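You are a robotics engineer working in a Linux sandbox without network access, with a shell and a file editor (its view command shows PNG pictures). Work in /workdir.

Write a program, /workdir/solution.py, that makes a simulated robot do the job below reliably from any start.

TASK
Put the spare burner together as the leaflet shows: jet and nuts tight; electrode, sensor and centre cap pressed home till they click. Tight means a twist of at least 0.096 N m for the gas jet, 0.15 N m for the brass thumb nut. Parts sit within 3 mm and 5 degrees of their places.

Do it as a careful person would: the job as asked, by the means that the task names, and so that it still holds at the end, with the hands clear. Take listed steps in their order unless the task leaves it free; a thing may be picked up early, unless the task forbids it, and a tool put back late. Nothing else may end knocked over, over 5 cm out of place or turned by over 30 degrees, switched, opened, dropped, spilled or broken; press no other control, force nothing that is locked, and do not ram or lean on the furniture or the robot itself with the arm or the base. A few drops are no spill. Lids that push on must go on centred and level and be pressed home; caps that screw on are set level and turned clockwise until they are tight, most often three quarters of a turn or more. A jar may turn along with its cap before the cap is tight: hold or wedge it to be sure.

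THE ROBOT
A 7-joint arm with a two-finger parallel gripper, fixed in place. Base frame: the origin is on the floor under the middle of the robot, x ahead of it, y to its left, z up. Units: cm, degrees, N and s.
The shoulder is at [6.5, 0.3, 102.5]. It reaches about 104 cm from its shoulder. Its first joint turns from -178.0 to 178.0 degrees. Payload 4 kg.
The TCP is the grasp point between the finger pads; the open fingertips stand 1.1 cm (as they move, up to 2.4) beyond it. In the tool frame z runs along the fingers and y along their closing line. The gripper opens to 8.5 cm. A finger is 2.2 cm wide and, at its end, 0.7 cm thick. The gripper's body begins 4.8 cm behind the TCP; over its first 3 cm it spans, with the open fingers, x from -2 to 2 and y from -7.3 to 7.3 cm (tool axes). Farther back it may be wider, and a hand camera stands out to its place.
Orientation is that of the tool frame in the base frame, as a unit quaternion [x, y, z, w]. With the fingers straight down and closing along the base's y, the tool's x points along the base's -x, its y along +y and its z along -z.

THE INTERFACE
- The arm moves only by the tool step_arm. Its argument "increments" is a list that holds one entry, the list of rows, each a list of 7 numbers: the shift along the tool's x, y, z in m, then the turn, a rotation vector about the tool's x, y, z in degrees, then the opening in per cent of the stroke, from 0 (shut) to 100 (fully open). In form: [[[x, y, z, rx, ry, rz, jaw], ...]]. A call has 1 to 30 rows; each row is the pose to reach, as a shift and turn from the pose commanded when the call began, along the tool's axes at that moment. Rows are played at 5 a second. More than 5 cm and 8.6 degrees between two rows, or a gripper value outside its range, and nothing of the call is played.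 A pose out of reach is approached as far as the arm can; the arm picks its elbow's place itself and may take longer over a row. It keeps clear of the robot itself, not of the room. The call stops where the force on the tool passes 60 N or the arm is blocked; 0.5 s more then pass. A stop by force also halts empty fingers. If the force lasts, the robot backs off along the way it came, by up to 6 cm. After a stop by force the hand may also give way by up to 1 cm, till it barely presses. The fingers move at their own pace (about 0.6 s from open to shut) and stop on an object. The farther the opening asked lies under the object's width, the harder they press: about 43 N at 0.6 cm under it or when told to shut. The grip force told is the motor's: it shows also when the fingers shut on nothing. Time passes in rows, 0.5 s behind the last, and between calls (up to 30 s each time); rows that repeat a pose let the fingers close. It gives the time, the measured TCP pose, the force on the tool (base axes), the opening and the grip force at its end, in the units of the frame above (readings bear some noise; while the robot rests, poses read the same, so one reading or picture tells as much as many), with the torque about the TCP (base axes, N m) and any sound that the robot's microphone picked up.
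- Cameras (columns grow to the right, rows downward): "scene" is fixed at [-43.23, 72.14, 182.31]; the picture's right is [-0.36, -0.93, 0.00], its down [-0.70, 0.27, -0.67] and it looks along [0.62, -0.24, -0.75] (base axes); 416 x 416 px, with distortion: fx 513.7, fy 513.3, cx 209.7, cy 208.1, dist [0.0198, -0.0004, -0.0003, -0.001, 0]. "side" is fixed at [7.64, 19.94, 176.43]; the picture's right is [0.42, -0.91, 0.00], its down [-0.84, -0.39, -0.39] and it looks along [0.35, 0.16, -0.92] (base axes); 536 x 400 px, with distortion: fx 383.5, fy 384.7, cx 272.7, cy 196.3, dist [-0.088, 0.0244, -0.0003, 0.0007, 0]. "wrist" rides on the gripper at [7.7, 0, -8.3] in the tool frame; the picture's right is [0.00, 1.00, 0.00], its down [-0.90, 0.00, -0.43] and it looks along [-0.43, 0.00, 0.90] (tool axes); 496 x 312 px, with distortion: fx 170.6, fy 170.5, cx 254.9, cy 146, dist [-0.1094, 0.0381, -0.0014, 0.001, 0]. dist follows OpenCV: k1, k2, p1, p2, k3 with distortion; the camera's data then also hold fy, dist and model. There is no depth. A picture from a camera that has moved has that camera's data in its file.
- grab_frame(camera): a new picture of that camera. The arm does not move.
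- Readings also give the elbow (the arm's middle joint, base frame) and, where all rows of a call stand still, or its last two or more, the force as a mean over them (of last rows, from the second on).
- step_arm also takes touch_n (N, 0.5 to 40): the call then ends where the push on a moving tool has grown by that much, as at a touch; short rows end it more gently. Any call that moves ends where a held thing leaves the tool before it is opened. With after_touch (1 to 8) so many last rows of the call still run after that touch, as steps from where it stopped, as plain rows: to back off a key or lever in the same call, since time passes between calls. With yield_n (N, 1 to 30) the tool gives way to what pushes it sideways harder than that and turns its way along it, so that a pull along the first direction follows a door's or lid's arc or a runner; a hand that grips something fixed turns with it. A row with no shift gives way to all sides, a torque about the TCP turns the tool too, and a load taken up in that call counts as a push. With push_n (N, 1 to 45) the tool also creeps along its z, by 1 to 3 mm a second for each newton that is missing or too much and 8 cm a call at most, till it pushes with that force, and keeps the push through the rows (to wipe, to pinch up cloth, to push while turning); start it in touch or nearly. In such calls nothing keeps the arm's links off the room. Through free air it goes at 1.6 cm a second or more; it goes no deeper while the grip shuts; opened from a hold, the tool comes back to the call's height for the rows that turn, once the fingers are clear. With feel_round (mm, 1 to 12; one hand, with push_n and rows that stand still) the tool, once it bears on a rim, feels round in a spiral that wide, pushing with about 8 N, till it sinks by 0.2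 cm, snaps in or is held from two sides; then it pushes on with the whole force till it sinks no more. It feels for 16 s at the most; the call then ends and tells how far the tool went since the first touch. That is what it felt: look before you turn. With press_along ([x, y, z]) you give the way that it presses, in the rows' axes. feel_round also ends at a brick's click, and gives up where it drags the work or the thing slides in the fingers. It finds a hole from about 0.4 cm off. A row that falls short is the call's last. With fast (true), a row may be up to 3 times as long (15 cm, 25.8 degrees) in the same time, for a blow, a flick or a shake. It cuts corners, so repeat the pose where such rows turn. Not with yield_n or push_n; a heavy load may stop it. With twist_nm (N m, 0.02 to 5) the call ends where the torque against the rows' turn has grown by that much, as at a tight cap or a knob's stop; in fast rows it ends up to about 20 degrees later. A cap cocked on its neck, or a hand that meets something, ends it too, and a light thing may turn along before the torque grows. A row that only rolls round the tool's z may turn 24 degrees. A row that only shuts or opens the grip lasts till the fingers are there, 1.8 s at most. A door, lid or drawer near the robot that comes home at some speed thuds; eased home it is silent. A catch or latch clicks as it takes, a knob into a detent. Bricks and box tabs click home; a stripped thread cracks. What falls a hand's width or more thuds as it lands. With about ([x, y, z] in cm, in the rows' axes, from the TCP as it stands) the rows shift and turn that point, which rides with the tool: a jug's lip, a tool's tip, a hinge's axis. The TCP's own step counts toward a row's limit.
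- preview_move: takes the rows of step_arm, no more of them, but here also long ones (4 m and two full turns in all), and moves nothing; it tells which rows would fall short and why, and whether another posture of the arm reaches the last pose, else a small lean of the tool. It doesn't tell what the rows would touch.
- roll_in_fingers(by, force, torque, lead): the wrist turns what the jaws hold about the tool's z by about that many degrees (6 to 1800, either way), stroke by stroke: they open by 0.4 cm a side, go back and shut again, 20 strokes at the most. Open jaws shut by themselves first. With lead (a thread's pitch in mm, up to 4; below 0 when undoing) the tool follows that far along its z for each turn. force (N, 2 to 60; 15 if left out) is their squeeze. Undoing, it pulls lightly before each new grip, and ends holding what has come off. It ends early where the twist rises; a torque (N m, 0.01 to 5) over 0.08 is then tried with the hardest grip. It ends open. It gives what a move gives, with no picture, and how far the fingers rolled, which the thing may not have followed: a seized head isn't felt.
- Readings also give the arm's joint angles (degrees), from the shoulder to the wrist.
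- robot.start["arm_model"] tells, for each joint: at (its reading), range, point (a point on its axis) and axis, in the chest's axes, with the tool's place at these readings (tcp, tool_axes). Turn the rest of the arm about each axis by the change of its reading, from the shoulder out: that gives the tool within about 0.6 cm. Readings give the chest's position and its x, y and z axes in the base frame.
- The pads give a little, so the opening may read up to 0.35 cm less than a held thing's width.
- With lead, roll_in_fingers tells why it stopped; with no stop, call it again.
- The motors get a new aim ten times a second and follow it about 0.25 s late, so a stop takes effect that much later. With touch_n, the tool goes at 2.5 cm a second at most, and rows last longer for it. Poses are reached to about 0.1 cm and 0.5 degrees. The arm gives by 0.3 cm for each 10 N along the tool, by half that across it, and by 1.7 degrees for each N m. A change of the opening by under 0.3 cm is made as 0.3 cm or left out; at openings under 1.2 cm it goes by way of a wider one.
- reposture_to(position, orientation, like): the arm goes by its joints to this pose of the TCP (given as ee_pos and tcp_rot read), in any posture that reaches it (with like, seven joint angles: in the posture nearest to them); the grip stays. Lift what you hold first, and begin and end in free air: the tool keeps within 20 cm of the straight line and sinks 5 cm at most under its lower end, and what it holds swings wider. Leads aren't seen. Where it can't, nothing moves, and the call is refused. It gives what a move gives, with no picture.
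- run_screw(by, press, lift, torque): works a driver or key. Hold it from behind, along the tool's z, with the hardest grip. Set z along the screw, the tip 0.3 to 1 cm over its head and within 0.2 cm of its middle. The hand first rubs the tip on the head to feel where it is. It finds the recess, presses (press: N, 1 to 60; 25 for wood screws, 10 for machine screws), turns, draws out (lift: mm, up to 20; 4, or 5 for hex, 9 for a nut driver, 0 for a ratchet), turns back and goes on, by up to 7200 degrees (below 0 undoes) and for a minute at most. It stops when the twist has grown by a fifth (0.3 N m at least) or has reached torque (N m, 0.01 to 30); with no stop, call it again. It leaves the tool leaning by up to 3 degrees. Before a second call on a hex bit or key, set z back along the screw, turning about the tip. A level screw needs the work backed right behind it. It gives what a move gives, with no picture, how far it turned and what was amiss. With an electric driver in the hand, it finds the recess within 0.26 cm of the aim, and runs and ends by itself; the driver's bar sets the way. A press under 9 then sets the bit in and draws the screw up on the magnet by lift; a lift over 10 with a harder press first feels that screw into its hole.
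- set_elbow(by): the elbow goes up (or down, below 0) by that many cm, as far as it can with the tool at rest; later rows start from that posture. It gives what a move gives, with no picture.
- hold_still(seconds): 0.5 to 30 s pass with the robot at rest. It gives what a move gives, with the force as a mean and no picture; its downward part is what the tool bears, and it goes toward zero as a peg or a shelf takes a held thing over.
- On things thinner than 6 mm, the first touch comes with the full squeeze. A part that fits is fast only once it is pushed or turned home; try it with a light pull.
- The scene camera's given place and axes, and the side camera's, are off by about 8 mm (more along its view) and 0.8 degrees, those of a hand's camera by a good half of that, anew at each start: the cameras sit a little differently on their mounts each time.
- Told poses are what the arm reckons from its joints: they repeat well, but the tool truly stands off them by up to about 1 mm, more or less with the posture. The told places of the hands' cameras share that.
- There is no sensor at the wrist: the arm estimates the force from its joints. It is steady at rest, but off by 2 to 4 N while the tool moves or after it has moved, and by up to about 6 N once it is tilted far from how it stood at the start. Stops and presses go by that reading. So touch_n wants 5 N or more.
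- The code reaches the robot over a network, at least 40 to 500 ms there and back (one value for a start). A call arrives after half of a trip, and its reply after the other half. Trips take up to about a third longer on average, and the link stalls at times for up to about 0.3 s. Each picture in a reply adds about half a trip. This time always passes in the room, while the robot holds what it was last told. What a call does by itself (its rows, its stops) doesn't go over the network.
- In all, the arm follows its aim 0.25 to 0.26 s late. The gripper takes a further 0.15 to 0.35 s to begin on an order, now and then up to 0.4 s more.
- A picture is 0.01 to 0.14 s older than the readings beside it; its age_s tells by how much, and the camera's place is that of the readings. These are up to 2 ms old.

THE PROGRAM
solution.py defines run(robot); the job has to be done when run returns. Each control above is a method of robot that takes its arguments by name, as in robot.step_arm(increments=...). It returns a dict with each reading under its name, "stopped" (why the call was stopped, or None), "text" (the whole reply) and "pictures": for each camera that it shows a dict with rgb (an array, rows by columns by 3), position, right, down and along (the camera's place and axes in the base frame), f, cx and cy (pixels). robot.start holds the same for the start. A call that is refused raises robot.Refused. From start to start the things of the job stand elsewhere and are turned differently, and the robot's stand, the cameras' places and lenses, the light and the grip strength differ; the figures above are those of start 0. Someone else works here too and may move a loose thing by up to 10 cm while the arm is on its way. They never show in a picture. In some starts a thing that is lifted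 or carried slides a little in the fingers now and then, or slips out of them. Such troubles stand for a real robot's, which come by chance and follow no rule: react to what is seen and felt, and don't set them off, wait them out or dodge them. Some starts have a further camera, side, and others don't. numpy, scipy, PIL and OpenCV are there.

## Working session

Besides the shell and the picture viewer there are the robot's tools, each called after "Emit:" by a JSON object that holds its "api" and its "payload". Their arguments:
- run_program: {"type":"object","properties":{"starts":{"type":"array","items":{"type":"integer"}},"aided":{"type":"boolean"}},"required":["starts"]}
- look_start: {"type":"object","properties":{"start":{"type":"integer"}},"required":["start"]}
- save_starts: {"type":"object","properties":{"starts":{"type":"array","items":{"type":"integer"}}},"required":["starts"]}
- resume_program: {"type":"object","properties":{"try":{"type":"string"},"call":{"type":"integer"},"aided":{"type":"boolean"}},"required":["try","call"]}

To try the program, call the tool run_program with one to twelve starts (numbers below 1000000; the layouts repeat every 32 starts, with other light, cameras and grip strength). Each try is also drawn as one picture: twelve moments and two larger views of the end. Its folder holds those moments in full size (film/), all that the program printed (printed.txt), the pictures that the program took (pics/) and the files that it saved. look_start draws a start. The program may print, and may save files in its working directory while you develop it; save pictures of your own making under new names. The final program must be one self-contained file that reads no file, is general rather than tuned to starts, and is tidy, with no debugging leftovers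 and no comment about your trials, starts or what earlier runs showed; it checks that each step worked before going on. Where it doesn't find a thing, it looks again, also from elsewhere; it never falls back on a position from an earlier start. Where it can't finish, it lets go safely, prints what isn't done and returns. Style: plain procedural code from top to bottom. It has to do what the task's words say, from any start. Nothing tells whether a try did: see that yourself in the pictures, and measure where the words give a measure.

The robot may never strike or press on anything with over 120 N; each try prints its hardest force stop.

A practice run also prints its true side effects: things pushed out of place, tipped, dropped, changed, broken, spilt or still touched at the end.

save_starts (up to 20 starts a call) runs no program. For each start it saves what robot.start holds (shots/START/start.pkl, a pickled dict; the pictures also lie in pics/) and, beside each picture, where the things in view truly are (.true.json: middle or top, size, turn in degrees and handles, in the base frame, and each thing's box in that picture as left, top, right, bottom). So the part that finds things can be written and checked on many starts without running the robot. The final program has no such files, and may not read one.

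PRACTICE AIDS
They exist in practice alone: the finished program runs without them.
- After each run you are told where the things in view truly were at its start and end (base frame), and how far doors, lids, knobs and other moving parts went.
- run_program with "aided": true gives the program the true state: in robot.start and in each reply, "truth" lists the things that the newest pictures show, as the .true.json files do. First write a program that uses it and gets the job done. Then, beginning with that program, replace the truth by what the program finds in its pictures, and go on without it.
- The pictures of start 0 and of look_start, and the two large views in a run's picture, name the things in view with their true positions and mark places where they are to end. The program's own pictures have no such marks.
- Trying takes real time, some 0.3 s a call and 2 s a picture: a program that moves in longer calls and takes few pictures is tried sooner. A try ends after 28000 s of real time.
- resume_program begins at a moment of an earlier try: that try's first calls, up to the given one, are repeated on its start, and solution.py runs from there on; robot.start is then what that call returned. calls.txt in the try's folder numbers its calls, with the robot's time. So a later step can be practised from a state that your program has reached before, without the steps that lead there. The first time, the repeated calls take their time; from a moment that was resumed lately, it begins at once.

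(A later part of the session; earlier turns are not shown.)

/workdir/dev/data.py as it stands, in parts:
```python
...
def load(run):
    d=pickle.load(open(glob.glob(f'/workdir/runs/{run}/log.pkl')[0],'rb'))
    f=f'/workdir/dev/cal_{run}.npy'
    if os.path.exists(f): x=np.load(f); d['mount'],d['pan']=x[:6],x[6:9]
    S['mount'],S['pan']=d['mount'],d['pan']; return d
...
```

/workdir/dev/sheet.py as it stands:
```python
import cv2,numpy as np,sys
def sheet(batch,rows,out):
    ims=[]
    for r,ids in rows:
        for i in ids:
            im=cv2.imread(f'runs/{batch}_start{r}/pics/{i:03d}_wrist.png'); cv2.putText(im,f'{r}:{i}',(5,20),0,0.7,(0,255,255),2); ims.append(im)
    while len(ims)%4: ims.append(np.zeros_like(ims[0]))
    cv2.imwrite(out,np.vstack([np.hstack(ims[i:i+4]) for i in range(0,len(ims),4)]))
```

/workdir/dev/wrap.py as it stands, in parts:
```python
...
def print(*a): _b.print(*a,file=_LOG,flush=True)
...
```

Emit:
{"api": "run_program", "payload": {"starts": [124,125,126,127,128,129,130,131,132,133,134,135]}}

```text
start 124: the program ran to its end; ended at 942 s after 467 calls; force stops 0; side effects: none; picture: runs/044_start124/film.png
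truly, at the start (base frame, cm): air sleeve middle [66.2, 46.3, 75.4], turned 94.0 degrees; burner ring middle [21.4, 63.9, 75.5], turned 35.0 degrees; spark guard middle [40.7, 29.7, 77.1], turned 49.0 degrees; gas jet middle [59.3, 49.8, 74.9], turned -95.0 degrees; centre cap middle [31.4, 21.9, 74.7], turned 82.0 degrees; spark electrode middle [52.6, 43.7, 77.0], turned -39.0 degrees; flame sensor middle [57.0, 40.1, 77.1], turned -39.0 degrees; brass thumb nut middle [3.2, 54.7, 75.1], turned -125.0 degrees; brass thumb nut middle [8.9, 48.0, 75.1], turned 94.0 degrees; burner pan middle [34.7, 48.4, 76.5], turned -45.0 degrees; lamp board middle [-4.5, 76.3, 74.8], turned -45.0 degrees
truly, at the end (base frame, cm): air sleeve middle [34.8, 48.3, 76.3], turned 80.0 degrees; burner ring middle [34.7, 48.5, 79.3], turned -45.0 degrees; spark guard middle [29.1, 42.8, 78.0], turned 93.0 degrees; gas jet middle [34.7, 48.4, 76.4], turned -91.0 degrees; centre cap middle [34.7, 48.5, 80.9], turned 83.0 degrees; flame sensor middle [40.2, 53.9, 78.1], turned -22.0 degrees; brass thumb nut middle [40.5, 42.6, 79.2], turned -156.0 degrees; brass thumb nut middle [28.9, 54.2, 79.2], turned 92.0 degrees; burner pan middle [34.7, 48.4, 76.5], turned -45.0 degrees; probe holder middle [54.8, 41.9, 75.0], turned -39.0 degrees; burner leaflet middle [38.9, 78.0, 87.3], turned -45.0 degrees
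The burner is put together.

start 125: the program ran to its end; ended at 951 s after 451 calls; force stops 0; side effects: none; picture: runs/044_start125/film.png
truly, at the start (base frame, cm): air sleeve middle [55.4, 50.0, 75.4], turned -32.0 degrees; burner ring middle [16.2, 63.9, 75.5], turned 43.0 degrees; spark guard middle [52.1, 29.0, 77.1], turned -83.0 degrees; gas jet middle [39.0, 16.2, 74.9], turned 95.0 degrees; centre cap middle [33.4, 28.0, 74.7], turned 59.0 degrees; spark electrode middle [53.4, 41.8, 77.0], turned -52.0 degrees; flame sensor middle [56.9, 37.4, 77.1], turned -52.0 degrees; brass thumb nut middle [4.6, 48.2, 75.1], turned 17.0 degrees; brass thumb nut middle [14.2, 49.5, 75.1], turned -24.0 degrees; burner pan middle [34.7, 48.4, 76.5], turned -45.0 degrees; probe holder middle [55.2, 39.6, 75.0], turned -52.0 degrees
truly, at the end (base frame, cm): air sleeve middle [34.6, 48.3, 76.3], turned 28.0 degrees; burner ring middle [34.6, 48.2, 79.3], turned -45.0 degrees; spark guard middle [29.1, 42.8, 78.0], turned -83.0 degrees; centre cap middle [34.6, 48.2, 80.9], turned 75.0 degrees; spark electrode middle [29.1, 42.8, 78.0], turned 68.0 degrees; flame sensor middle [40.1, 53.9, 78.1], turned -39.0 degrees; brass thumb nut middle [40.4, 42.5, 79.2], turned 3.0 degrees; brass thumb nut middle [28.8, 54.1, 79.2], turned -33.0 degrees; burner pan middle [34.6, 48.3, 76.5], turned -45.0 degrees; probe holder middle [55.2, 39.6, 75.0], turned -52.0 degrees; burner leaflet middle [38.9, 78.0, 87.3], turned -45.0 degrees
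The burner is put together.

start 126: the program ran to its end; ended at 958 s after 467 calls; force stops 0; side effects: none; picture: runs/044_start126/film.png
truly, at the start (base frame, cm): air sleeve middle [58.8, 40.4, 75.4], turned 37.0 degrees; burner ring middle [16.3, 68.2, 75.5], turned 64.0 degrees; spark guard middle [33.4, 33.8, 77.1], turned -102.0 degrees; gas jet middle [26.2, 32.9, 74.9], turned -136.0 degrees; centre cap middle [43.0, 27.6, 74.7], turned -131.0 degrees; spark electrode middle [52.8, 55.4, 77.0], turned -23.0 degrees; flame sensor middle [58.0, 53.2, 77.1], turned -23.0 degrees; brass thumb nut middle [35.7, 24.3, 75.1], turned -135.0 degrees; brass thumb nut middle [16.4, 43.8, 75.1], turned -32.0 degrees; burner pan middle [34.7, 53.4, 76.5], turned -45.0 degrees
truly, at the end (base frame, cm): air sleeve middle [34.7, 53.4, 76.3], turned 51.0 degrees; burner ring middle [34.7, 53.3, 79.3], turned -45.0 degrees; spark guard middle [29.3, 47.9, 78.0], turned -133.0 degrees; gas jet middle [34.7, 53.4, 76.4], turned -165.0 degrees; centre cap middle [34.7, 53.3, 80.9], turned -130.0 degrees; flame sensor middle [40.2, 58.9, 78.1], turned 49.0 degrees; brass thumb nut middle [40.5, 47.6, 79.2], turned -66.0 degrees; brass thumb nut middle [28.9, 59.2, 79.2], turned -45.0 degrees; burner pan middle [34.7, 53.4, 76.5], turned -45.0 degrees; probe holder middle [55.3, 54.3, 75.0], turned -22.0 degrees; burner leaflet middle [38.9, 83.0, 87.3], turned -45.0 degrees
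The burner is put together.

start 127: the program ran to its end; ended at 1044 s after 477 calls; force stops 0; side effects: none; picture: runs/044_start127/film.png
truly, at the start (base frame, cm): air sleeve middle [59.8, 34.9, 75.4], turned -43.0 degrees; burner ring middle [27.6, 68.4, 75.5], turned 73.0 degrees; spark guard middle [49.7, 24.0, 77.1], turned 110.0 degrees; gas jet middle [43.5, 24.8, 74.9], turned 126.0 degrees; centre cap middle [49.9, 33.0, 74.7], turned -37.0 degrees; spark electrode middle [67.1, 49.2, 77.0], turned -82.0 degrees; flame sensor middle [67.9, 43.7, 77.1], turned -82.0 degrees; brass thumb nut middle [24.8, 54.2, 75.1], turned -128.0 degrees; brass thumb nut middle [24.7, 49.1, 75.1], turned 171.0 degrees
truly, at the end (base frame, cm): air sleeve middle [44.7, 53.4, 76.3], turned -43.0 degrees; burner ring middle [44.7, 53.3, 79.3], turned -45.0 degrees; spark guard middle [39.2, 47.9, 78.0], turned 109.0 degrees; gas jet middle [44.7, 53.3, 76.4], turned 75.0 degrees; centre cap middle [44.7, 53.3, 80.9], turned 68.0 degrees; spark electrode middle [39.2, 47.8, 78.0], turned -81.0 degrees; flame sensor middle [50.2, 58.8, 78.1], turned -71.0 degrees; brass thumb nut middle [50.5, 47.5, 79.2], turned -82.0 degrees; brass thumb nut middle [38.9, 59.1, 79.2], turned 170.0 degrees; burner pan middle [44.7, 53.3, 76.5], turned -45.0 degrees; probe holder middle [67.5, 46.4, 75.0], turned -81.0 degrees; burner leaflet middle [48.9, 83.0, 87.3], turned -45.0 degrees
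The burner is put together.

start 128: the program ran to its end; ended at 969 s after 484 calls; force stops 0; side effects: none; picture: runs/044_start128/film.png
truly, at the start (base frame, cm): air sleeve middle [64.0, 45.5, 75.4], turned 147.0 degrees; burner ring middle [21.5, 63.2, 75.5], turned 30.0 degrees; spark guard middle [38.5, 25.9, 77.1], turned 32.0 degrees; gas jet middle [20.0, 46.4, 74.9], turned -160.0 degrees; centre cap middle [49.1, 19.7, 74.7], turned -156.0 degrees; spark electrode middle [57.8, 38.5, 77.0], turned -9.0 degrees; flame sensor middle [63.3, 37.6, 77.1], turned -9.0 degrees; brass thumb nut middle [18.8, 40.0, 75.1], turned -175.0 degrees; brass thumb nut middle [55.9, 29.4, 75.1], turned 164.0 degrees; burner pan middle [39.7, 48.4, 76.5], turned -45.0 degrees; lamp board middle [0.5, 76.3, 74.8], turned -45.0 degrees
truly, at the end (base frame, cm): air sleeve middle [39.7, 48.4, 76.3], turned -70.0 degrees; burner ring middle [39.8, 48.4, 79.3], turned -45.0 degrees; spark guard middle [34.2, 42.9, 78.0], turned 17.0 degrees; gas jet middle [39.7, 48.4, 76.4], turned -164.0 degrees; centre cap middle [39.8, 48.4, 80.9], turned -127.0 degrees; spark electrode middle [34.2, 42.9, 78.0], turned -54.0 degrees; flame sensor middle [45.3, 53.9, 78.1], turned -10.0 degrees; brass thumb nut middle [33.9, 54.2, 79.2], turned -166.0 degrees; brass thumb nut middle [45.5, 42.5, 79.2], turned 172.0 degrees; burner pan middle [39.7, 48.4, 76.5], turned -45.0 degrees; probe holder middle [60.5, 38.0, 75.0], turned -9.0 degrees; burner leaflet middle [43.9, 78.0, 87.3], turned -45.0 degrees
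The burner is put together.

start 129: the program ran to its end; ended at 924 s after 467 calls; force stops 0; side effects: none; picture: runs/044_start129/film.png
truly, at the start (base frame, cm): air sleeve middle [29.7, 34.6, 75.4], turned -179.0 degrees; burner ring middle [25.3, 67.7, 75.5], turned 50.0 degrees; spark guard middle [44.4, 23.4, 77.1], turned 71.0 degrees; gas jet middle [61.4, 38.0, 74.9], turned 83.0 degrees; centre cap middle [39.1, 33.5, 74.7], turned 21.0 degrees; spark electrode middle [60.7, 55.6, 77.0], turned -14.0 degrees; flame sensor middle [66.1, 54.2, 77.1], turned -14.0 degrees; brass thumb nut middle [19.5, 43.6, 75.1], turned -121.0 degrees; brass thumb nut middle [17.7, 52.8, 75.1], turned -88.0 degrees
truly, at the end (base frame, cm): air sleeve middle [39.7, 53.4, 76.3], turned -135.0 degrees; burner ring middle [39.8, 53.4, 79.3], turned -45.0 degrees; spark guard middle [34.1, 47.9, 78.0], turned 55.0 degrees; gas jet middle [39.7, 53.4, 76.4], turned 90.0 degrees; centre cap middle [39.8, 53.4, 80.9], turned 36.0 degrees; spark electrode middle [34.2, 47.9, 78.0], turned 61.0 degrees; flame sensor middle [45.2, 58.9, 78.1], turned 45.0 degrees; brass thumb nut middle [45.5, 47.6, 79.2], turned -136.0 degrees; brass thumb nut middle [33.9, 59.2, 79.2], turned -106.0 degrees; burner pan middle [39.7, 53.4, 76.5], turned -45.0 degrees; probe holder middle [63.4, 54.9, 75.0], turned -14.0 degrees; burner leaflet middle [43.9, 83.0, 87.3], turned -45.0 degrees
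The burner is put together.

start 130: the program ran to its end; ended at 869 s after 418 calls; force stops 0; side effects: none; picture: runs/044_start130/film.png
truly, at the start (base frame, cm): air sleeve middle [51.3, 17.0, 75.4], turned 20.0 degrees; burner ring middle [24.8, 53.0, 75.5], turned 50.0 degrees; spark guard middle [57.9, 23.3, 77.1], turned 82.0 degrees; gas jet middle [33.2, 19.3, 74.9], turned 171.0 degrees; centre cap middle [46.9, 10.5, 74.7], turned 0.0 degrees; spark electrode middle [58.1, 38.2, 77.0], turned -77.0 degrees; flame sensor middle [59.4, 32.8, 77.1], turned -77.0 degrees; brass thumb nut middle [44.8, 18.2, 75.1], turned -35.0 degrees; brass thumb nut middle [37.3, 13.1, 75.1], turned 147.0 degrees; burner pan middle [39.7, 38.4, 76.5], turned -45.0 degrees; probe holder middle [58.7, 35.5, 75.0], turned -77.0 degrees; burner leaflet middle [43.9, 68.0, 87.3], turned -45.0 degrees
truly, at the end (base frame, cm): air sleeve middle [39.7, 38.3, 76.3], turned 65.0 degrees; burner ring middle [39.7, 38.4, 79.3], turned -45.0 degrees; spark guard middle [34.3, 32.9, 78.0], turned 82.0 degrees; gas jet middle [39.7, 38.4, 76.4], turned 164.0 degrees; centre cap middle [39.7, 38.4, 80.9], turned 15.0 degrees; spark electrode middle [34.2, 32.9, 78.0], turned -77.0 degrees; flame sensor middle [45.2, 43.9, 78.1], turned -47.0 degrees; brass thumb nut middle [45.5, 32.6, 79.2], turned -68.0 degrees; brass thumb nut middle [33.9, 44.2, 79.2], turned -164.0 degrees; burner pan middle [39.7, 38.4, 76.5], turned -45.0 degrees; probe holder middle [58.7, 35.5, 75.0], turned -77.0 degrees; burner leaflet middle [43.9, 68.0, 87.3], turned -45.0 degrees
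The burner is put together.

start 131: the program ran to its end; ended at 1218 s after 621 calls; force stops 0; side effects: none; picture: runs/044_start131/film.png
truly, at the start (base frame, cm): air sleeve middle [44.3, -12.1, 75.4], turned -156.0 degrees; burner ring middle [53.3, 32.1, 75.5], turned -19.0 degrees; spark guard middle [69.7, -2.6, 77.1], turned -22.0 degrees; gas jet middle [31.7, 1.8, 74.9], turned 71.0 degrees; centre cap middle [34.0, -13.5, 74.7], turned 31.0 degrees; spark electrode middle [62.4, -8.0, 77.0], turned -77.0 degrees; flame sensor middle [63.7, -13.4, 77.1], turned -77.0 degrees; brass thumb nut middle [34.5, -4.6, 75.1], turned 175.0 degrees; brass thumb nut middle [37.1, 30.4, 75.1], turned 155.0 degrees; burner pan middle [51.7, 9.7, 76.5], turned -90.0 degrees; probe holder middle [63.1, -10.7, 75.0], turned -77.0 degrees; burner leaflet middle [75.6, 27.7, 87.3], turned -90.0 degrees
truly, at the end (base frame, cm): air sleeve middle [51.7, 9.6, 76.3], turned -111.0 degrees; burner ring middle [51.7, 9.7, 79.3], turned -90.0 degrees; spark guard middle [43.8, 9.7, 78.0], turned 111.0 degrees; gas jet middle [51.6, 9.7, 76.4], turned 75.0 degrees; centre cap middle [51.7, 9.7, 80.9], turned 136.0 degrees; spark electrode middle [43.8, 9.7, 78.0], turned -77.0 degrees; flame sensor middle [59.4, 9.6, 78.1], turned -63.0 degrees; brass thumb nut middle [51.6, 1.5, 79.2], turned 23.0 degrees; brass thumb nut middle [51.7, 17.9, 79.2], turned 125.0 degrees; burner pan middle [51.6, 9.7, 76.5], turned -90.0 degrees; probe holder middle [63.1, -10.7, 75.0], turned -77.0 degrees; burner leaflet middle [75.6, 27.7, 87.3], turned -90.0 degrees
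The burner is put together.

start 132: the program ran to its end; ended at 1005 s after 442 calls; force stops 0; side effects: none; picture: runs/044_start132/film.png
truly, at the start (base frame, cm): air sleeve middle [56.0, 24.0, 75.4], turned -67.0 degrees; burner ring middle [24.4, 57.6, 75.5], turned 55.0 degrees; spark guard middle [50.0, 26.7, 77.1], turned -37.0 degrees; gas jet middle [40.7, 19.0, 74.9], turned -116.0 degrees; centre cap middle [48.8, 19.5, 74.7], turned 2.0 degrees; spark electrode middle [58.3, 37.9, 77.0], turned -55.0 degrees; flame sensor middle [61.5, 33.3, 77.1], turned -55.0 degrees; brass thumb nut middle [5.5, 48.1, 75.1], turned 164.0 degrees; brass thumb nut middle [30.0, 23.6, 75.1], turned -135.0 degrees
truly, at the end (base frame, cm): air sleeve middle [39.8, 43.3, 76.3], turned -67.0 degrees; burner ring middle [39.8, 43.3, 79.3], turned -45.0 degrees; spark guard middle [34.3, 37.8, 78.0], turned -51.0 degrees; gas jet middle [39.7, 43.3, 76.4], turned -89.0 degrees; centre cap middle [39.8, 43.3, 80.9], turned 32.0 degrees; spark electrode middle [34.2, 37.8, 78.0], turned 22.0 degrees; flame sensor middle [45.2, 48.8, 78.1], turned -10.0 degrees; brass thumb nut middle [45.5, 37.5, 79.2], turned 130.0 degrees; brass thumb nut middle [33.9, 49.1, 79.2], turned -112.0 degrees; burner pan middle [39.7, 43.3, 76.5], turned -45.0 degrees; probe holder middle [59.9, 35.5, 75.0], turned -55.0 degrees; burner leaflet middle [43.9, 73.0, 87.3], turned -45.0 degrees
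The burner is put together.

start 133: the program ran to its end; ended at 907 s after 449 calls; force stops 0; side effects: none; picture: runs/044_start133/film.png
truly, at the start (base frame, cm): air sleeve middle [45.2, -20.6, 75.4], turned -59.0 degrees; burner ring middle [51.1, 25.7, 75.5], turned -11.0 degrees; spark guard middle [37.4, -11.8, 77.1], turned -55.0 degrees; gas jet middle [34.7, -6.9, 74.9], turned -155.0 degrees; centre cap middle [34.1, -19.2, 74.7], turned 54.0 degrees; spark electrode middle [61.4, -17.0, 77.0], turned -61.0 degrees; flame sensor middle [64.1, -21.9, 77.1], turned -61.0 degrees; brass thumb nut middle [30.2, -3.3, 75.1], turned -88.0 degrees; brass thumb nut middle [32.3, 22.2, 75.1], turned 27.0 degrees; burner pan middle [51.7, 2.6, 76.5], turned -90.0 degrees; probe holder middle [62.7, -19.4, 75.0], turned -61.0 degrees; burner leaflet middle [75.6, 20.6, 87.3], turned -90.0 degrees
truly, at the end (base frame, cm): air sleeve middle [51.7, 2.5, 76.3], turned 60.0 degrees; burner ring middle [51.7, 2.5, 79.3], turned -90.0 degrees; spark guard middle [44.0, 2.5, 78.0], turned 6.0 degrees; gas jet middle [51.7, 2.6, 76.4], turned 150.0 degrees; centre cap middle [51.7, 2.5, 80.9], turned 54.0 degrees; spark electrode middle [43.9, 2.5, 78.0], turned -61.0 degrees; flame sensor middle [59.5, 2.6, 78.1], turned -47.0 degrees; brass thumb nut middle [51.7, -5.6, 79.2], turned -116.0 degrees; brass thumb nut middle [51.7, 10.8, 79.2], turned 65.0 degrees; burner pan middle [51.7, 2.6, 76.5], turned -90.0 degrees; probe holder middle [62.7, -19.5, 75.0], turned -61.0 degrees; burner leaflet middle [75.6, 20.6, 87.3], turned -90.0 degrees
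The burner is put together.

start 134: the program ran to its end; ended at 942 s after 440 calls; force stops 0; side effects: none; picture: runs/044_start134/film.png
truly, at the start (base frame, cm): air sleeve middle [40.0, 28.0, 75.4], turned 76.0 degrees; burner ring middle [14.7, 64.1, 75.5], turned 51.0 degrees; spark guard middle [51.3, 51.3, 77.1], turned -153.0 degrees; gas jet middle [5.3, 45.0, 74.9], turned 83.0 degrees; centre cap middle [34.4, 20.7, 74.7], turned -56.0 degrees; spark electrode middle [48.0, 41.6, 77.0], turned -63.0 degrees; flame sensor middle [50.5, 36.6, 77.1], turned -63.0 degrees; brass thumb nut middle [8.7, 40.1, 75.1], turned 165.0 degrees; brass thumb nut middle [7.3, 49.3, 75.1], turned -4.0 degrees; burner pan middle [29.7, 48.4, 76.5], turned -45.0 degrees; probe holder middle [49.3, 39.1, 75.0], turned -63.0 degrees
truly, at the end (base frame, cm): air sleeve middle [29.7, 48.4, 76.3], turned 61.0 degrees; burner ring middle [29.7, 48.4, 79.3], turned -45.0 degrees; spark guard middle [24.2, 42.8, 78.0], turned -35.0 degrees; gas jet middle [29.8, 48.3, 76.4], turned 75.0 degrees; centre cap middle [29.7, 48.4, 80.9], turned -56.0 degrees; spark electrode middle [24.2, 42.8, 78.0], turned -63.0 degrees; flame sensor middle [35.3, 53.9, 78.1], turned -44.0 degrees; brass thumb nut middle [35.5, 42.5, 79.2], turned 159.0 degrees; brass thumb nut middle [24.0, 54.2, 79.2], turned -6.0 degrees; burner pan middle [29.8, 48.3, 76.5], turned -45.0 degrees; probe holder middle [49.2, 39.1, 75.0], turned -63.0 degrees; burner leaflet middle [33.9, 78.0, 87.3], turned -45.0 degrees
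The burner is put together.

start 135: the program ran to its end; ended at 990 s after 458 calls; force stops 0; side effects: none; picture: runs/044_start135/film.png
truly, at the start (base frame, cm): air sleeve middle [47.3, 29.7, 75.4], turned 134.0 degrees; burner ring middle [20.0, 68.5, 75.5], turned 44.0 degrees; spark guard middle [33.5, 26.5, 77.1], turned 43.0 degrees; gas jet middle [10.8, 52.4, 74.9], turned -18.0 degrees; centre cap middle [65.2, 47.5, 74.7], turned -13.0 degrees; spark electrode middle [52.9, 47.4, 77.0], turned -58.0 degrees; flame sensor middle [55.9, 42.7, 77.1], turned -58.0 degrees; brass thumb nut middle [13.2, 45.1, 75.1], turned -159.0 degrees; brass thumb nut middle [16.4, 52.1, 75.1], turned -158.0 degrees; burner pan middle [34.7, 53.4, 76.5], turned -45.0 degrees; probe holder middle [54.4, 45.0, 75.0], turned -58.0 degrees
truly, at the end (base frame, cm): air sleeve middle [34.7, 53.4, 76.3], turned -166.0 degrees; burner ring middle [34.7, 53.4, 79.3], turned -45.0 degrees; spark guard middle [29.2, 47.8, 78.0], turned 13.0 degrees; gas jet middle [34.8, 53.4, 76.4], turned -45.0 degrees; centre cap middle [34.7, 53.4, 80.9], turned -27.0 degrees; flame sensor middle [40.3, 58.9, 78.1], turned -43.0 degrees; brass thumb nut middle [40.5, 47.6, 79.2], turned -160.0 degrees; brass thumb nut middle [29.0, 59.2, 79.2], turned -155.0 degrees; burner pan middle [34.8, 53.4, 76.5], turned -45.0 degrees; probe holder middle [54.4, 45.1, 75.0], turned -58.0 degrees; burner leaflet middle [38.9, 83.0, 87.3], turned -45.0 degrees
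The burner is put together.
```

```bash
cd /workdir; python3 - <<'E'
import glob,re,json,numpy as np
for r in sorted(glob.glob('runs/044_start1*')):
    fs=sorted(glob.glob(r+'/pics/*_wrist.json'),key=lambda f:int(re.findall(r'/(\d+)_',f)[-1]))
    out=[]
    for f in fs[18:]:
        d=json.load(open(f)); p=d.get('position') or d.get('pos')
        out.append(f"{int(re.findall(r'/(\d+)_',f)[-1])}:{p[2]-74:.0f}")
    print(r[-3:],len(fs),'rolls',open(r+'/calls.txt').read().count('roll_in'),' '.join(out))
E
```

```text
124 52 rolls 8 79:19 82:16 91:21 125:15 132:20 136:20 141:11 149:16 171:12 175:19 179:17 186:20 220:19 223:17 231:20 273:19 276:15 285:20 313:19 317:19 320:14 327:19 359:18 365:19 369:14 376:19 406:18 411:19 414:13 421:19 466:19 469:18 476:24 508:19
125 51 rolls 8 73:19 76:13 85:18 117:15 121:19 126:13 133:18 153:14 157:19 160:17 168:20 204:19 208:17 215:20 254:19 259:15 266:20 293:19 297:19 301:14 308:19 339:18 344:19 347:14 355:19 386:18 391:19 394:13 401:19 447:19 450:18 458:24 490:19
126 53 rolls 8 76:19 79:13 88:18 121:15 126:20 130:19 133:16 141:21 160:17 164:19 169:16 176:19 211:19 214:19 222:22 285:19 289:15 297:20 323:19 327:19 330:14 338:19 370:18 374:19 377:14 385:19 416:18 423:20 426:19 429:13 436:19 467:19 470:18 477:24 508:19
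127 53 rolls 8 77:19 80:13 89:18 124:15 129:20 133:19 136:14 144:19 168:15 172:20 175:20 183:22 219:19 222:19 230:21 298:19 303:16 310:21 333:20 337:19 340:14 348:19 381:18 385:19 388:14 396:19 427:18 431:19 435:13 443:19 474:19 477:18 484:24 515:19 521:20
128 66 rolls 8 73:19 76:13 85:18 119:15 123:19 126:16 133:21 137:26 141:26 144:26 148:26 153:26 157:26 160:26 163:19 167:19 171:19 174:19 178:20 182:12 190:16 209:13 213:19 216:17 224:20 260:19 263:19 271:22 308:19 312:15 320:20 348:19 352:19 355:14 363:19 394:18 400:20 403:19 406:14 413:19 443:18 448:19 451:13 458:19 482:19 485:18 493:24 524:19
129 52 rolls 8 83:19 87:13 97:18 130:15 135:19 138:14 146:19 165:15 170:20 173:14 181:17 218:20 222:20 230:23 285:19 289:15 296:20 322:18 326:19 330:14 338:19 372:18 378:20 381:19 384:14 391:19 424:18 429:19 433:13 441:19 469:19 472:18 479:24 507:19
130 51 rolls 8 71:19 74:13 83:18 115:15 120:19 123:14 131:19 150:15 155:19 158:17 166:20 200:19 203:17 211:20 249:19 253:15 260:20 284:18 288:19 292:14 299:19 330:18 335:19 338:14 345:19 376:18 380:19 383:13 390:19 416:19 420:18 427:24 454:19
131 84 rolls 8 78:19 81:13 90:18 123:15 128:19 133:14 140:19 158:15 163:19 166:17 174:20 210:19 213:19 221:22 260:19 263:15 271:20 296:18 301:19 304:14 314:18 318:18 323:18 328:18 333:19 336:14 343:19 374:18 379:26 382:26 385:26 388:26 393:26 397:26 401:26 404:26 407:19 410:19 414:19 418:19 422:18 428:18 432:18 437:18 441:11 470:18 474:18 478:18 484:18 488:11 518:18 523:18 527:18 532:18 536:19 539:14 546:19 576:19 581:19 585:13 593:19 620:19 624:15 631:21 662:16 667:20
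132 53 rolls 8 79:19 82:13 91:18 126:15 130:19 133:14 141:19 160:15 164:19 167:17 175:20 209:19 212:17 221:20 262:19 266:15 275:20 302:19 306:19 310:14 317:19 348:18 354:20 357:19 360:14 367:19 397:18 402:19 405:13 413:19 441:19 444:18 451:24 478:19 484:20
133 51 rolls 8 77:19 81:13 90:18 123:15 128:19 133:14 141:19 177:16 181:19 184:17 192:20 226:19 229:19 237:22 275:19 278:15 286:20 309:19 313:19 316:14 324:19 356:18 361:19 365:12 373:18 406:19 411:19 415:13 423:19 451:19 454:18 461:24 489:19
134 53 rolls 8 72:19 75:13 84:18 118:15 123:20 127:19 130:14 138:19 160:15 165:19 168:17 175:20 209:19 213:17 220:20 259:19 262:15 271:20 296:19 300:19 303:14 311:19 343:18 348:19 351:14 358:19 389:18 396:20 399:19 402:13 409:19 437:19 441:15 449:21 480:16
135 51 rolls 8 74:19 78:13 86:18 120:15 124:19 127:14 135:19 155:15 159:19 162:17 171:20 208:19 211:17 219:20 258:19 261:15 269:20 293:19 297:19 300:14 308:19 341:18 346:19 349:14 356:19 388:18 393:20 398:10 405:16 454:19 458:18 466:24 499:19
```

View /workdir/runs/044_start135/film.png

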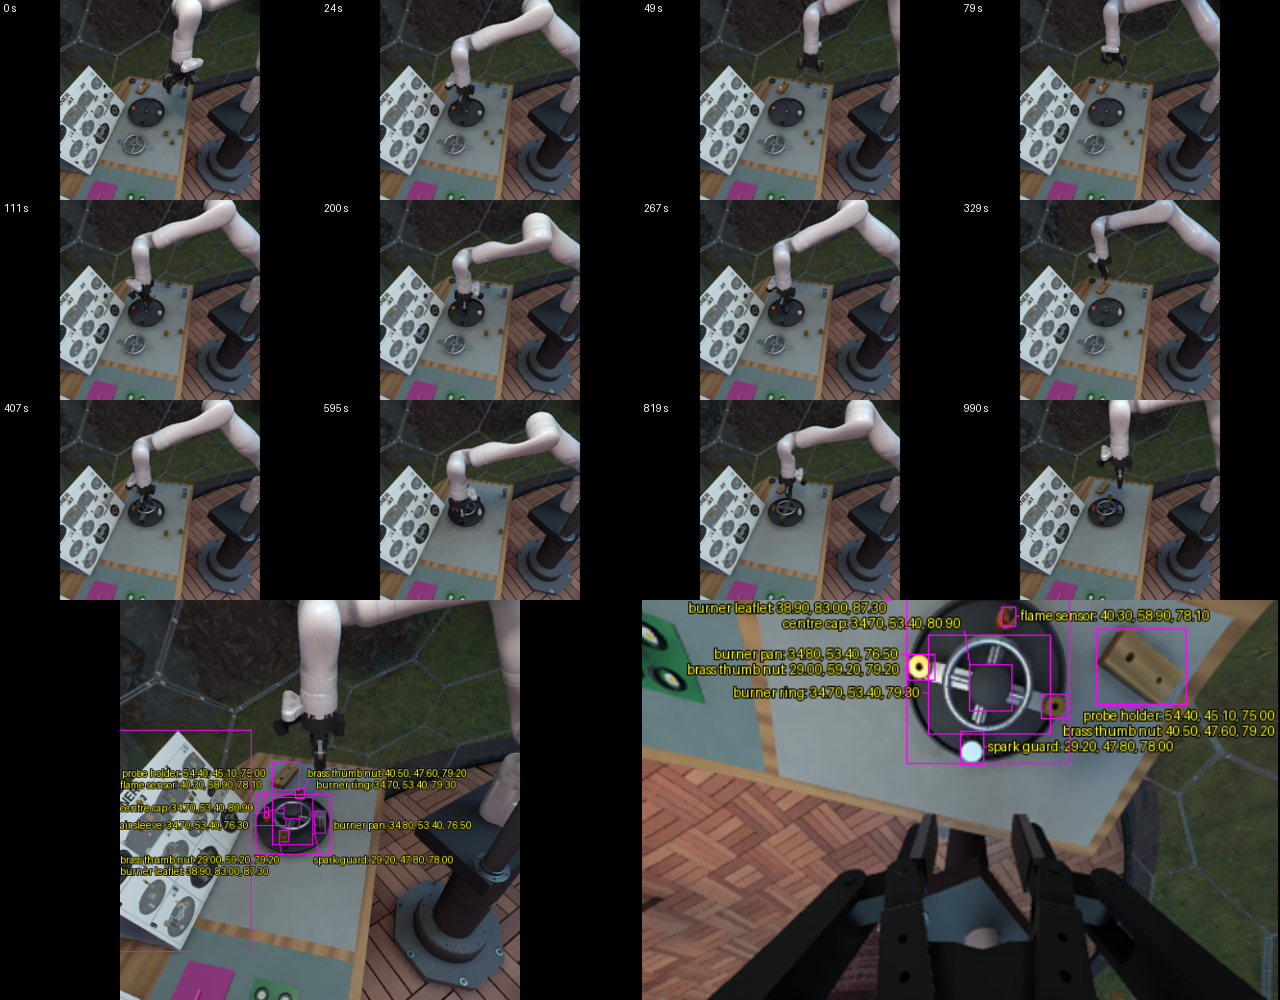

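```bash
cd /workdir; python3 - <<'E'
import sys; sys.path.insert(0,'dev')
from sheet import sheet
sheet('044',[('124',(476,)),('126',(477,)),('135',(466,)),('125',(153,)),('128',(126,133,137,178)),('128',(141,163,171,182)),('131',(304,314,333,374)),('131',(388,422,441,470))],'dev/v.png')
E
sed -n 118,135p runs/044_start128/calls.txt | tr '\n' ';'
```

```text
118 223.7 s step_arm;119 224.5 s step_arm;120 224.5 s grab_frame;121 226.6 s step_arm;122 227.3 s step_arm;123 227.4 s grab_frame;124 232.4 s step_arm;125 233.6 s step_arm;126 234.3 s step_arm;127 234.3 s grab_frame;128 236.6 s step_arm;129 237.4 s set_elbow;130 238.2 s step_arm;131 238.2 s grab_frame;132 240.2 s step_arm;133 241.5 s set_elbow;134 242.2 s step_arm;135 242.3 s grab_frame;
```

View /workdir/dev/v.png

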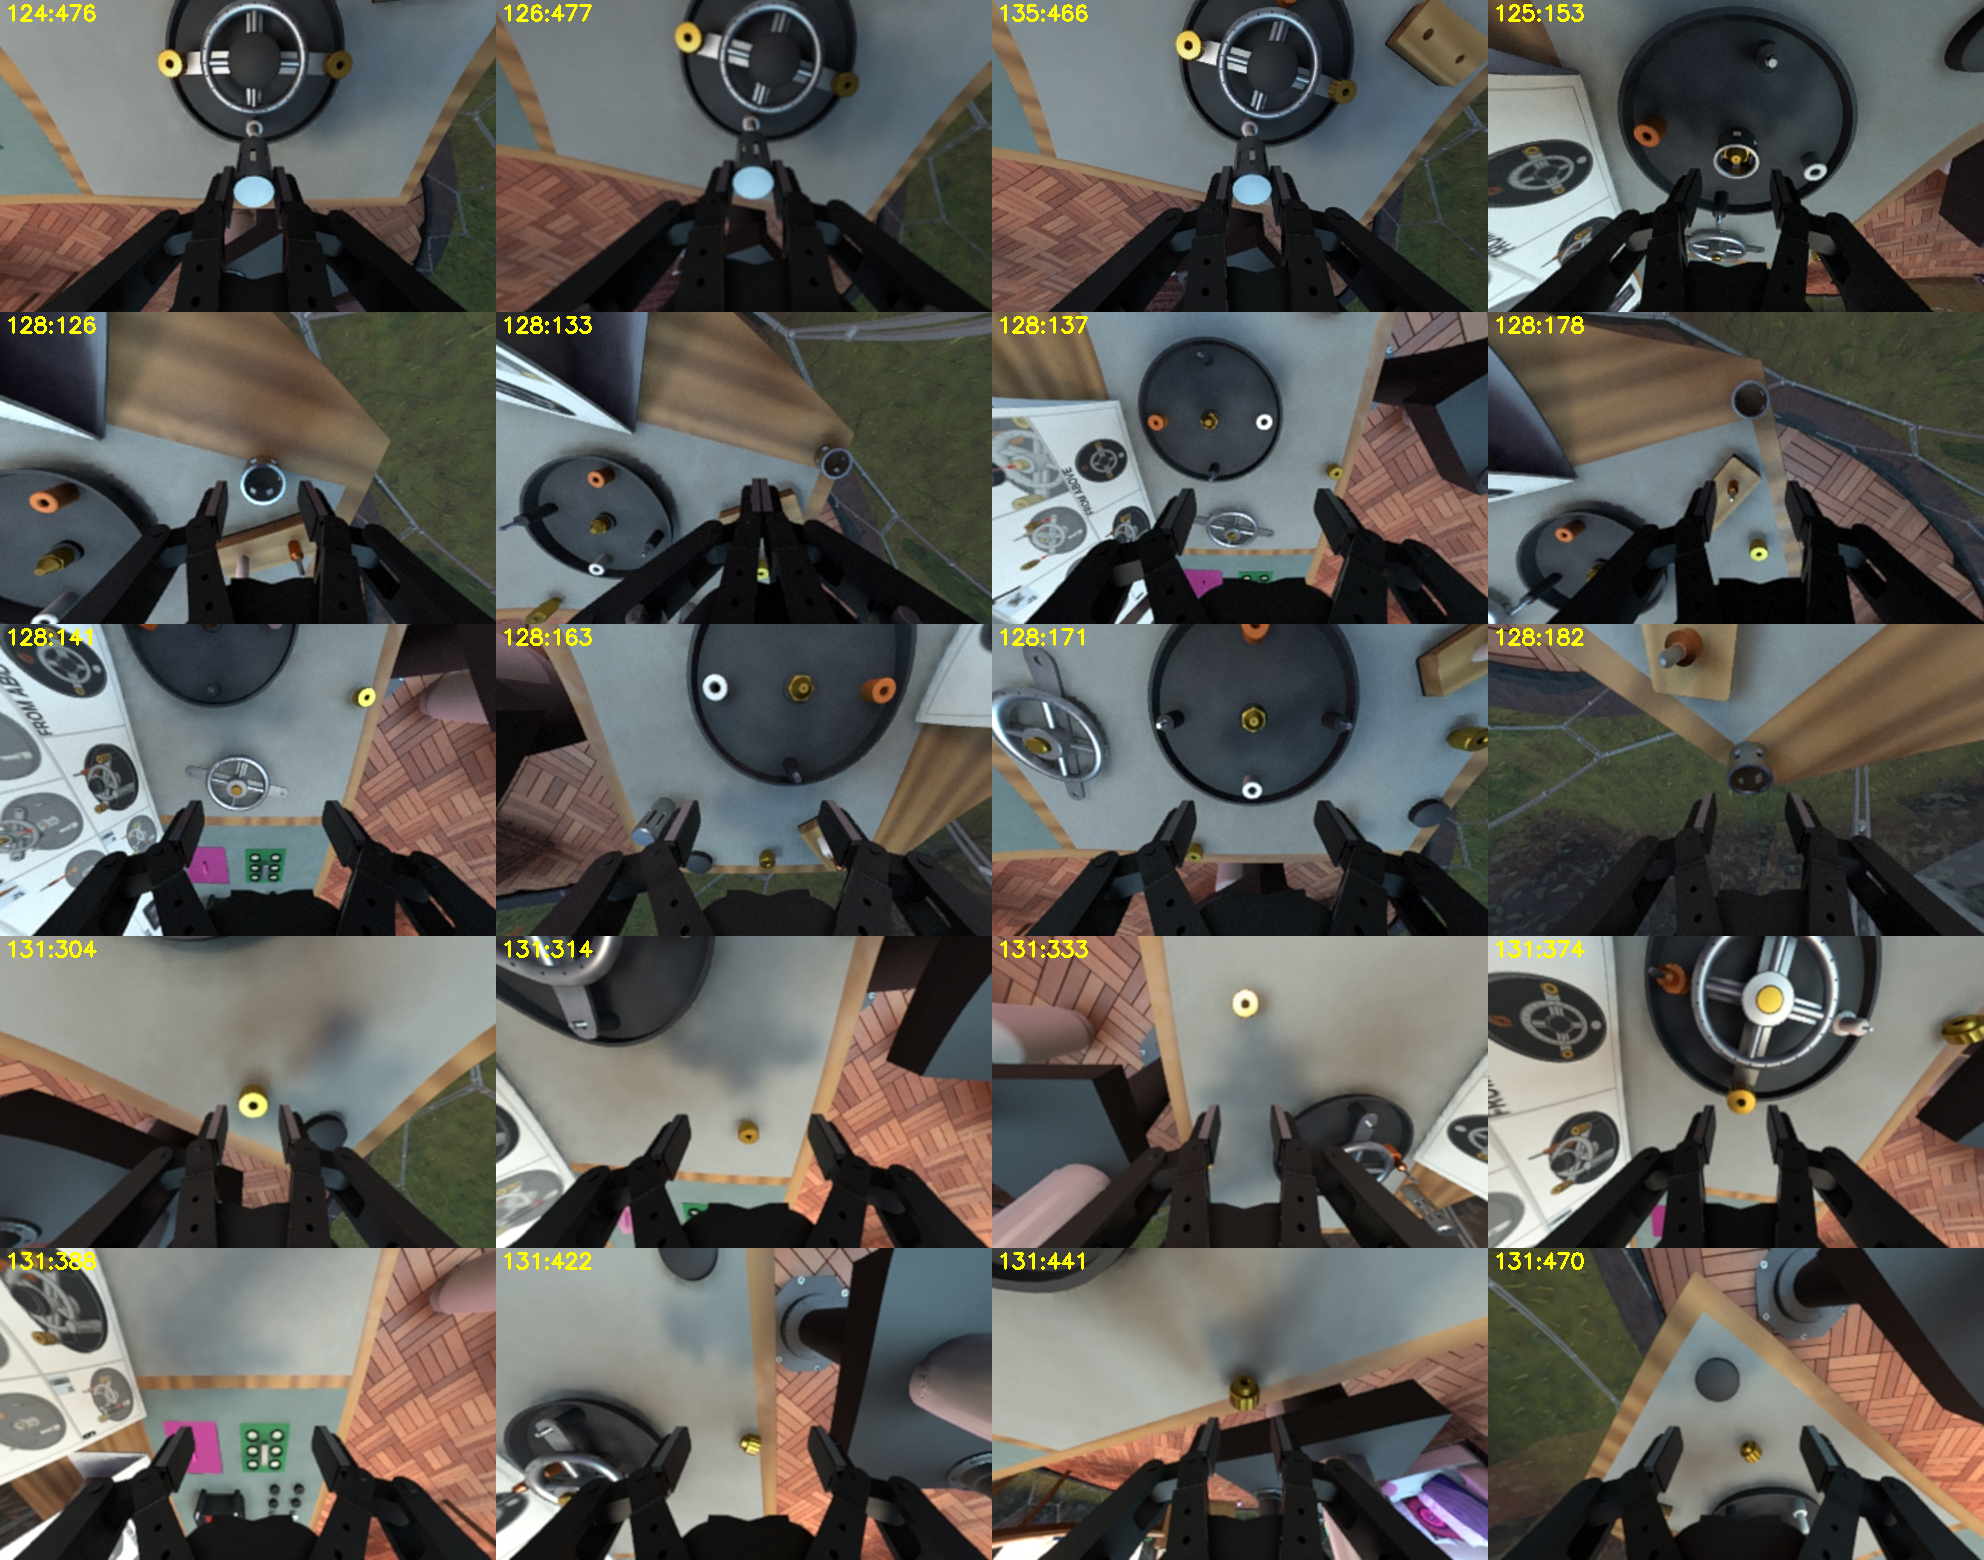

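```bash
cd /workdir; md5sum solution.py runs/044_start135/solution.py; python3 -m py_compile solution.py && echo compiles; awk 'length>120' solution.py | wc -l; grep -n -E "open\(|pickle|truth|import |print\(" solution.py
```

```text
79f5b7e112859394a84f7e715c3cd913  solution.py
79f5b7e112859394a84f7e715c3cd913  runs/044_start135/solution.py
compiles
0
9:import cv2
10:import numpy as np
11:from scipy.ndimage import map_coordinates
12:from scipy.optimize import least_squares
13:from scipy.spatial.transform import Rotation
1410:        print("The burner is put together.")
1412:        print(f"Stopped: {reason}.")
1413:        print("Not done:", ", ".join(step[0] for step in STEPS if step not in S["done"]))
```

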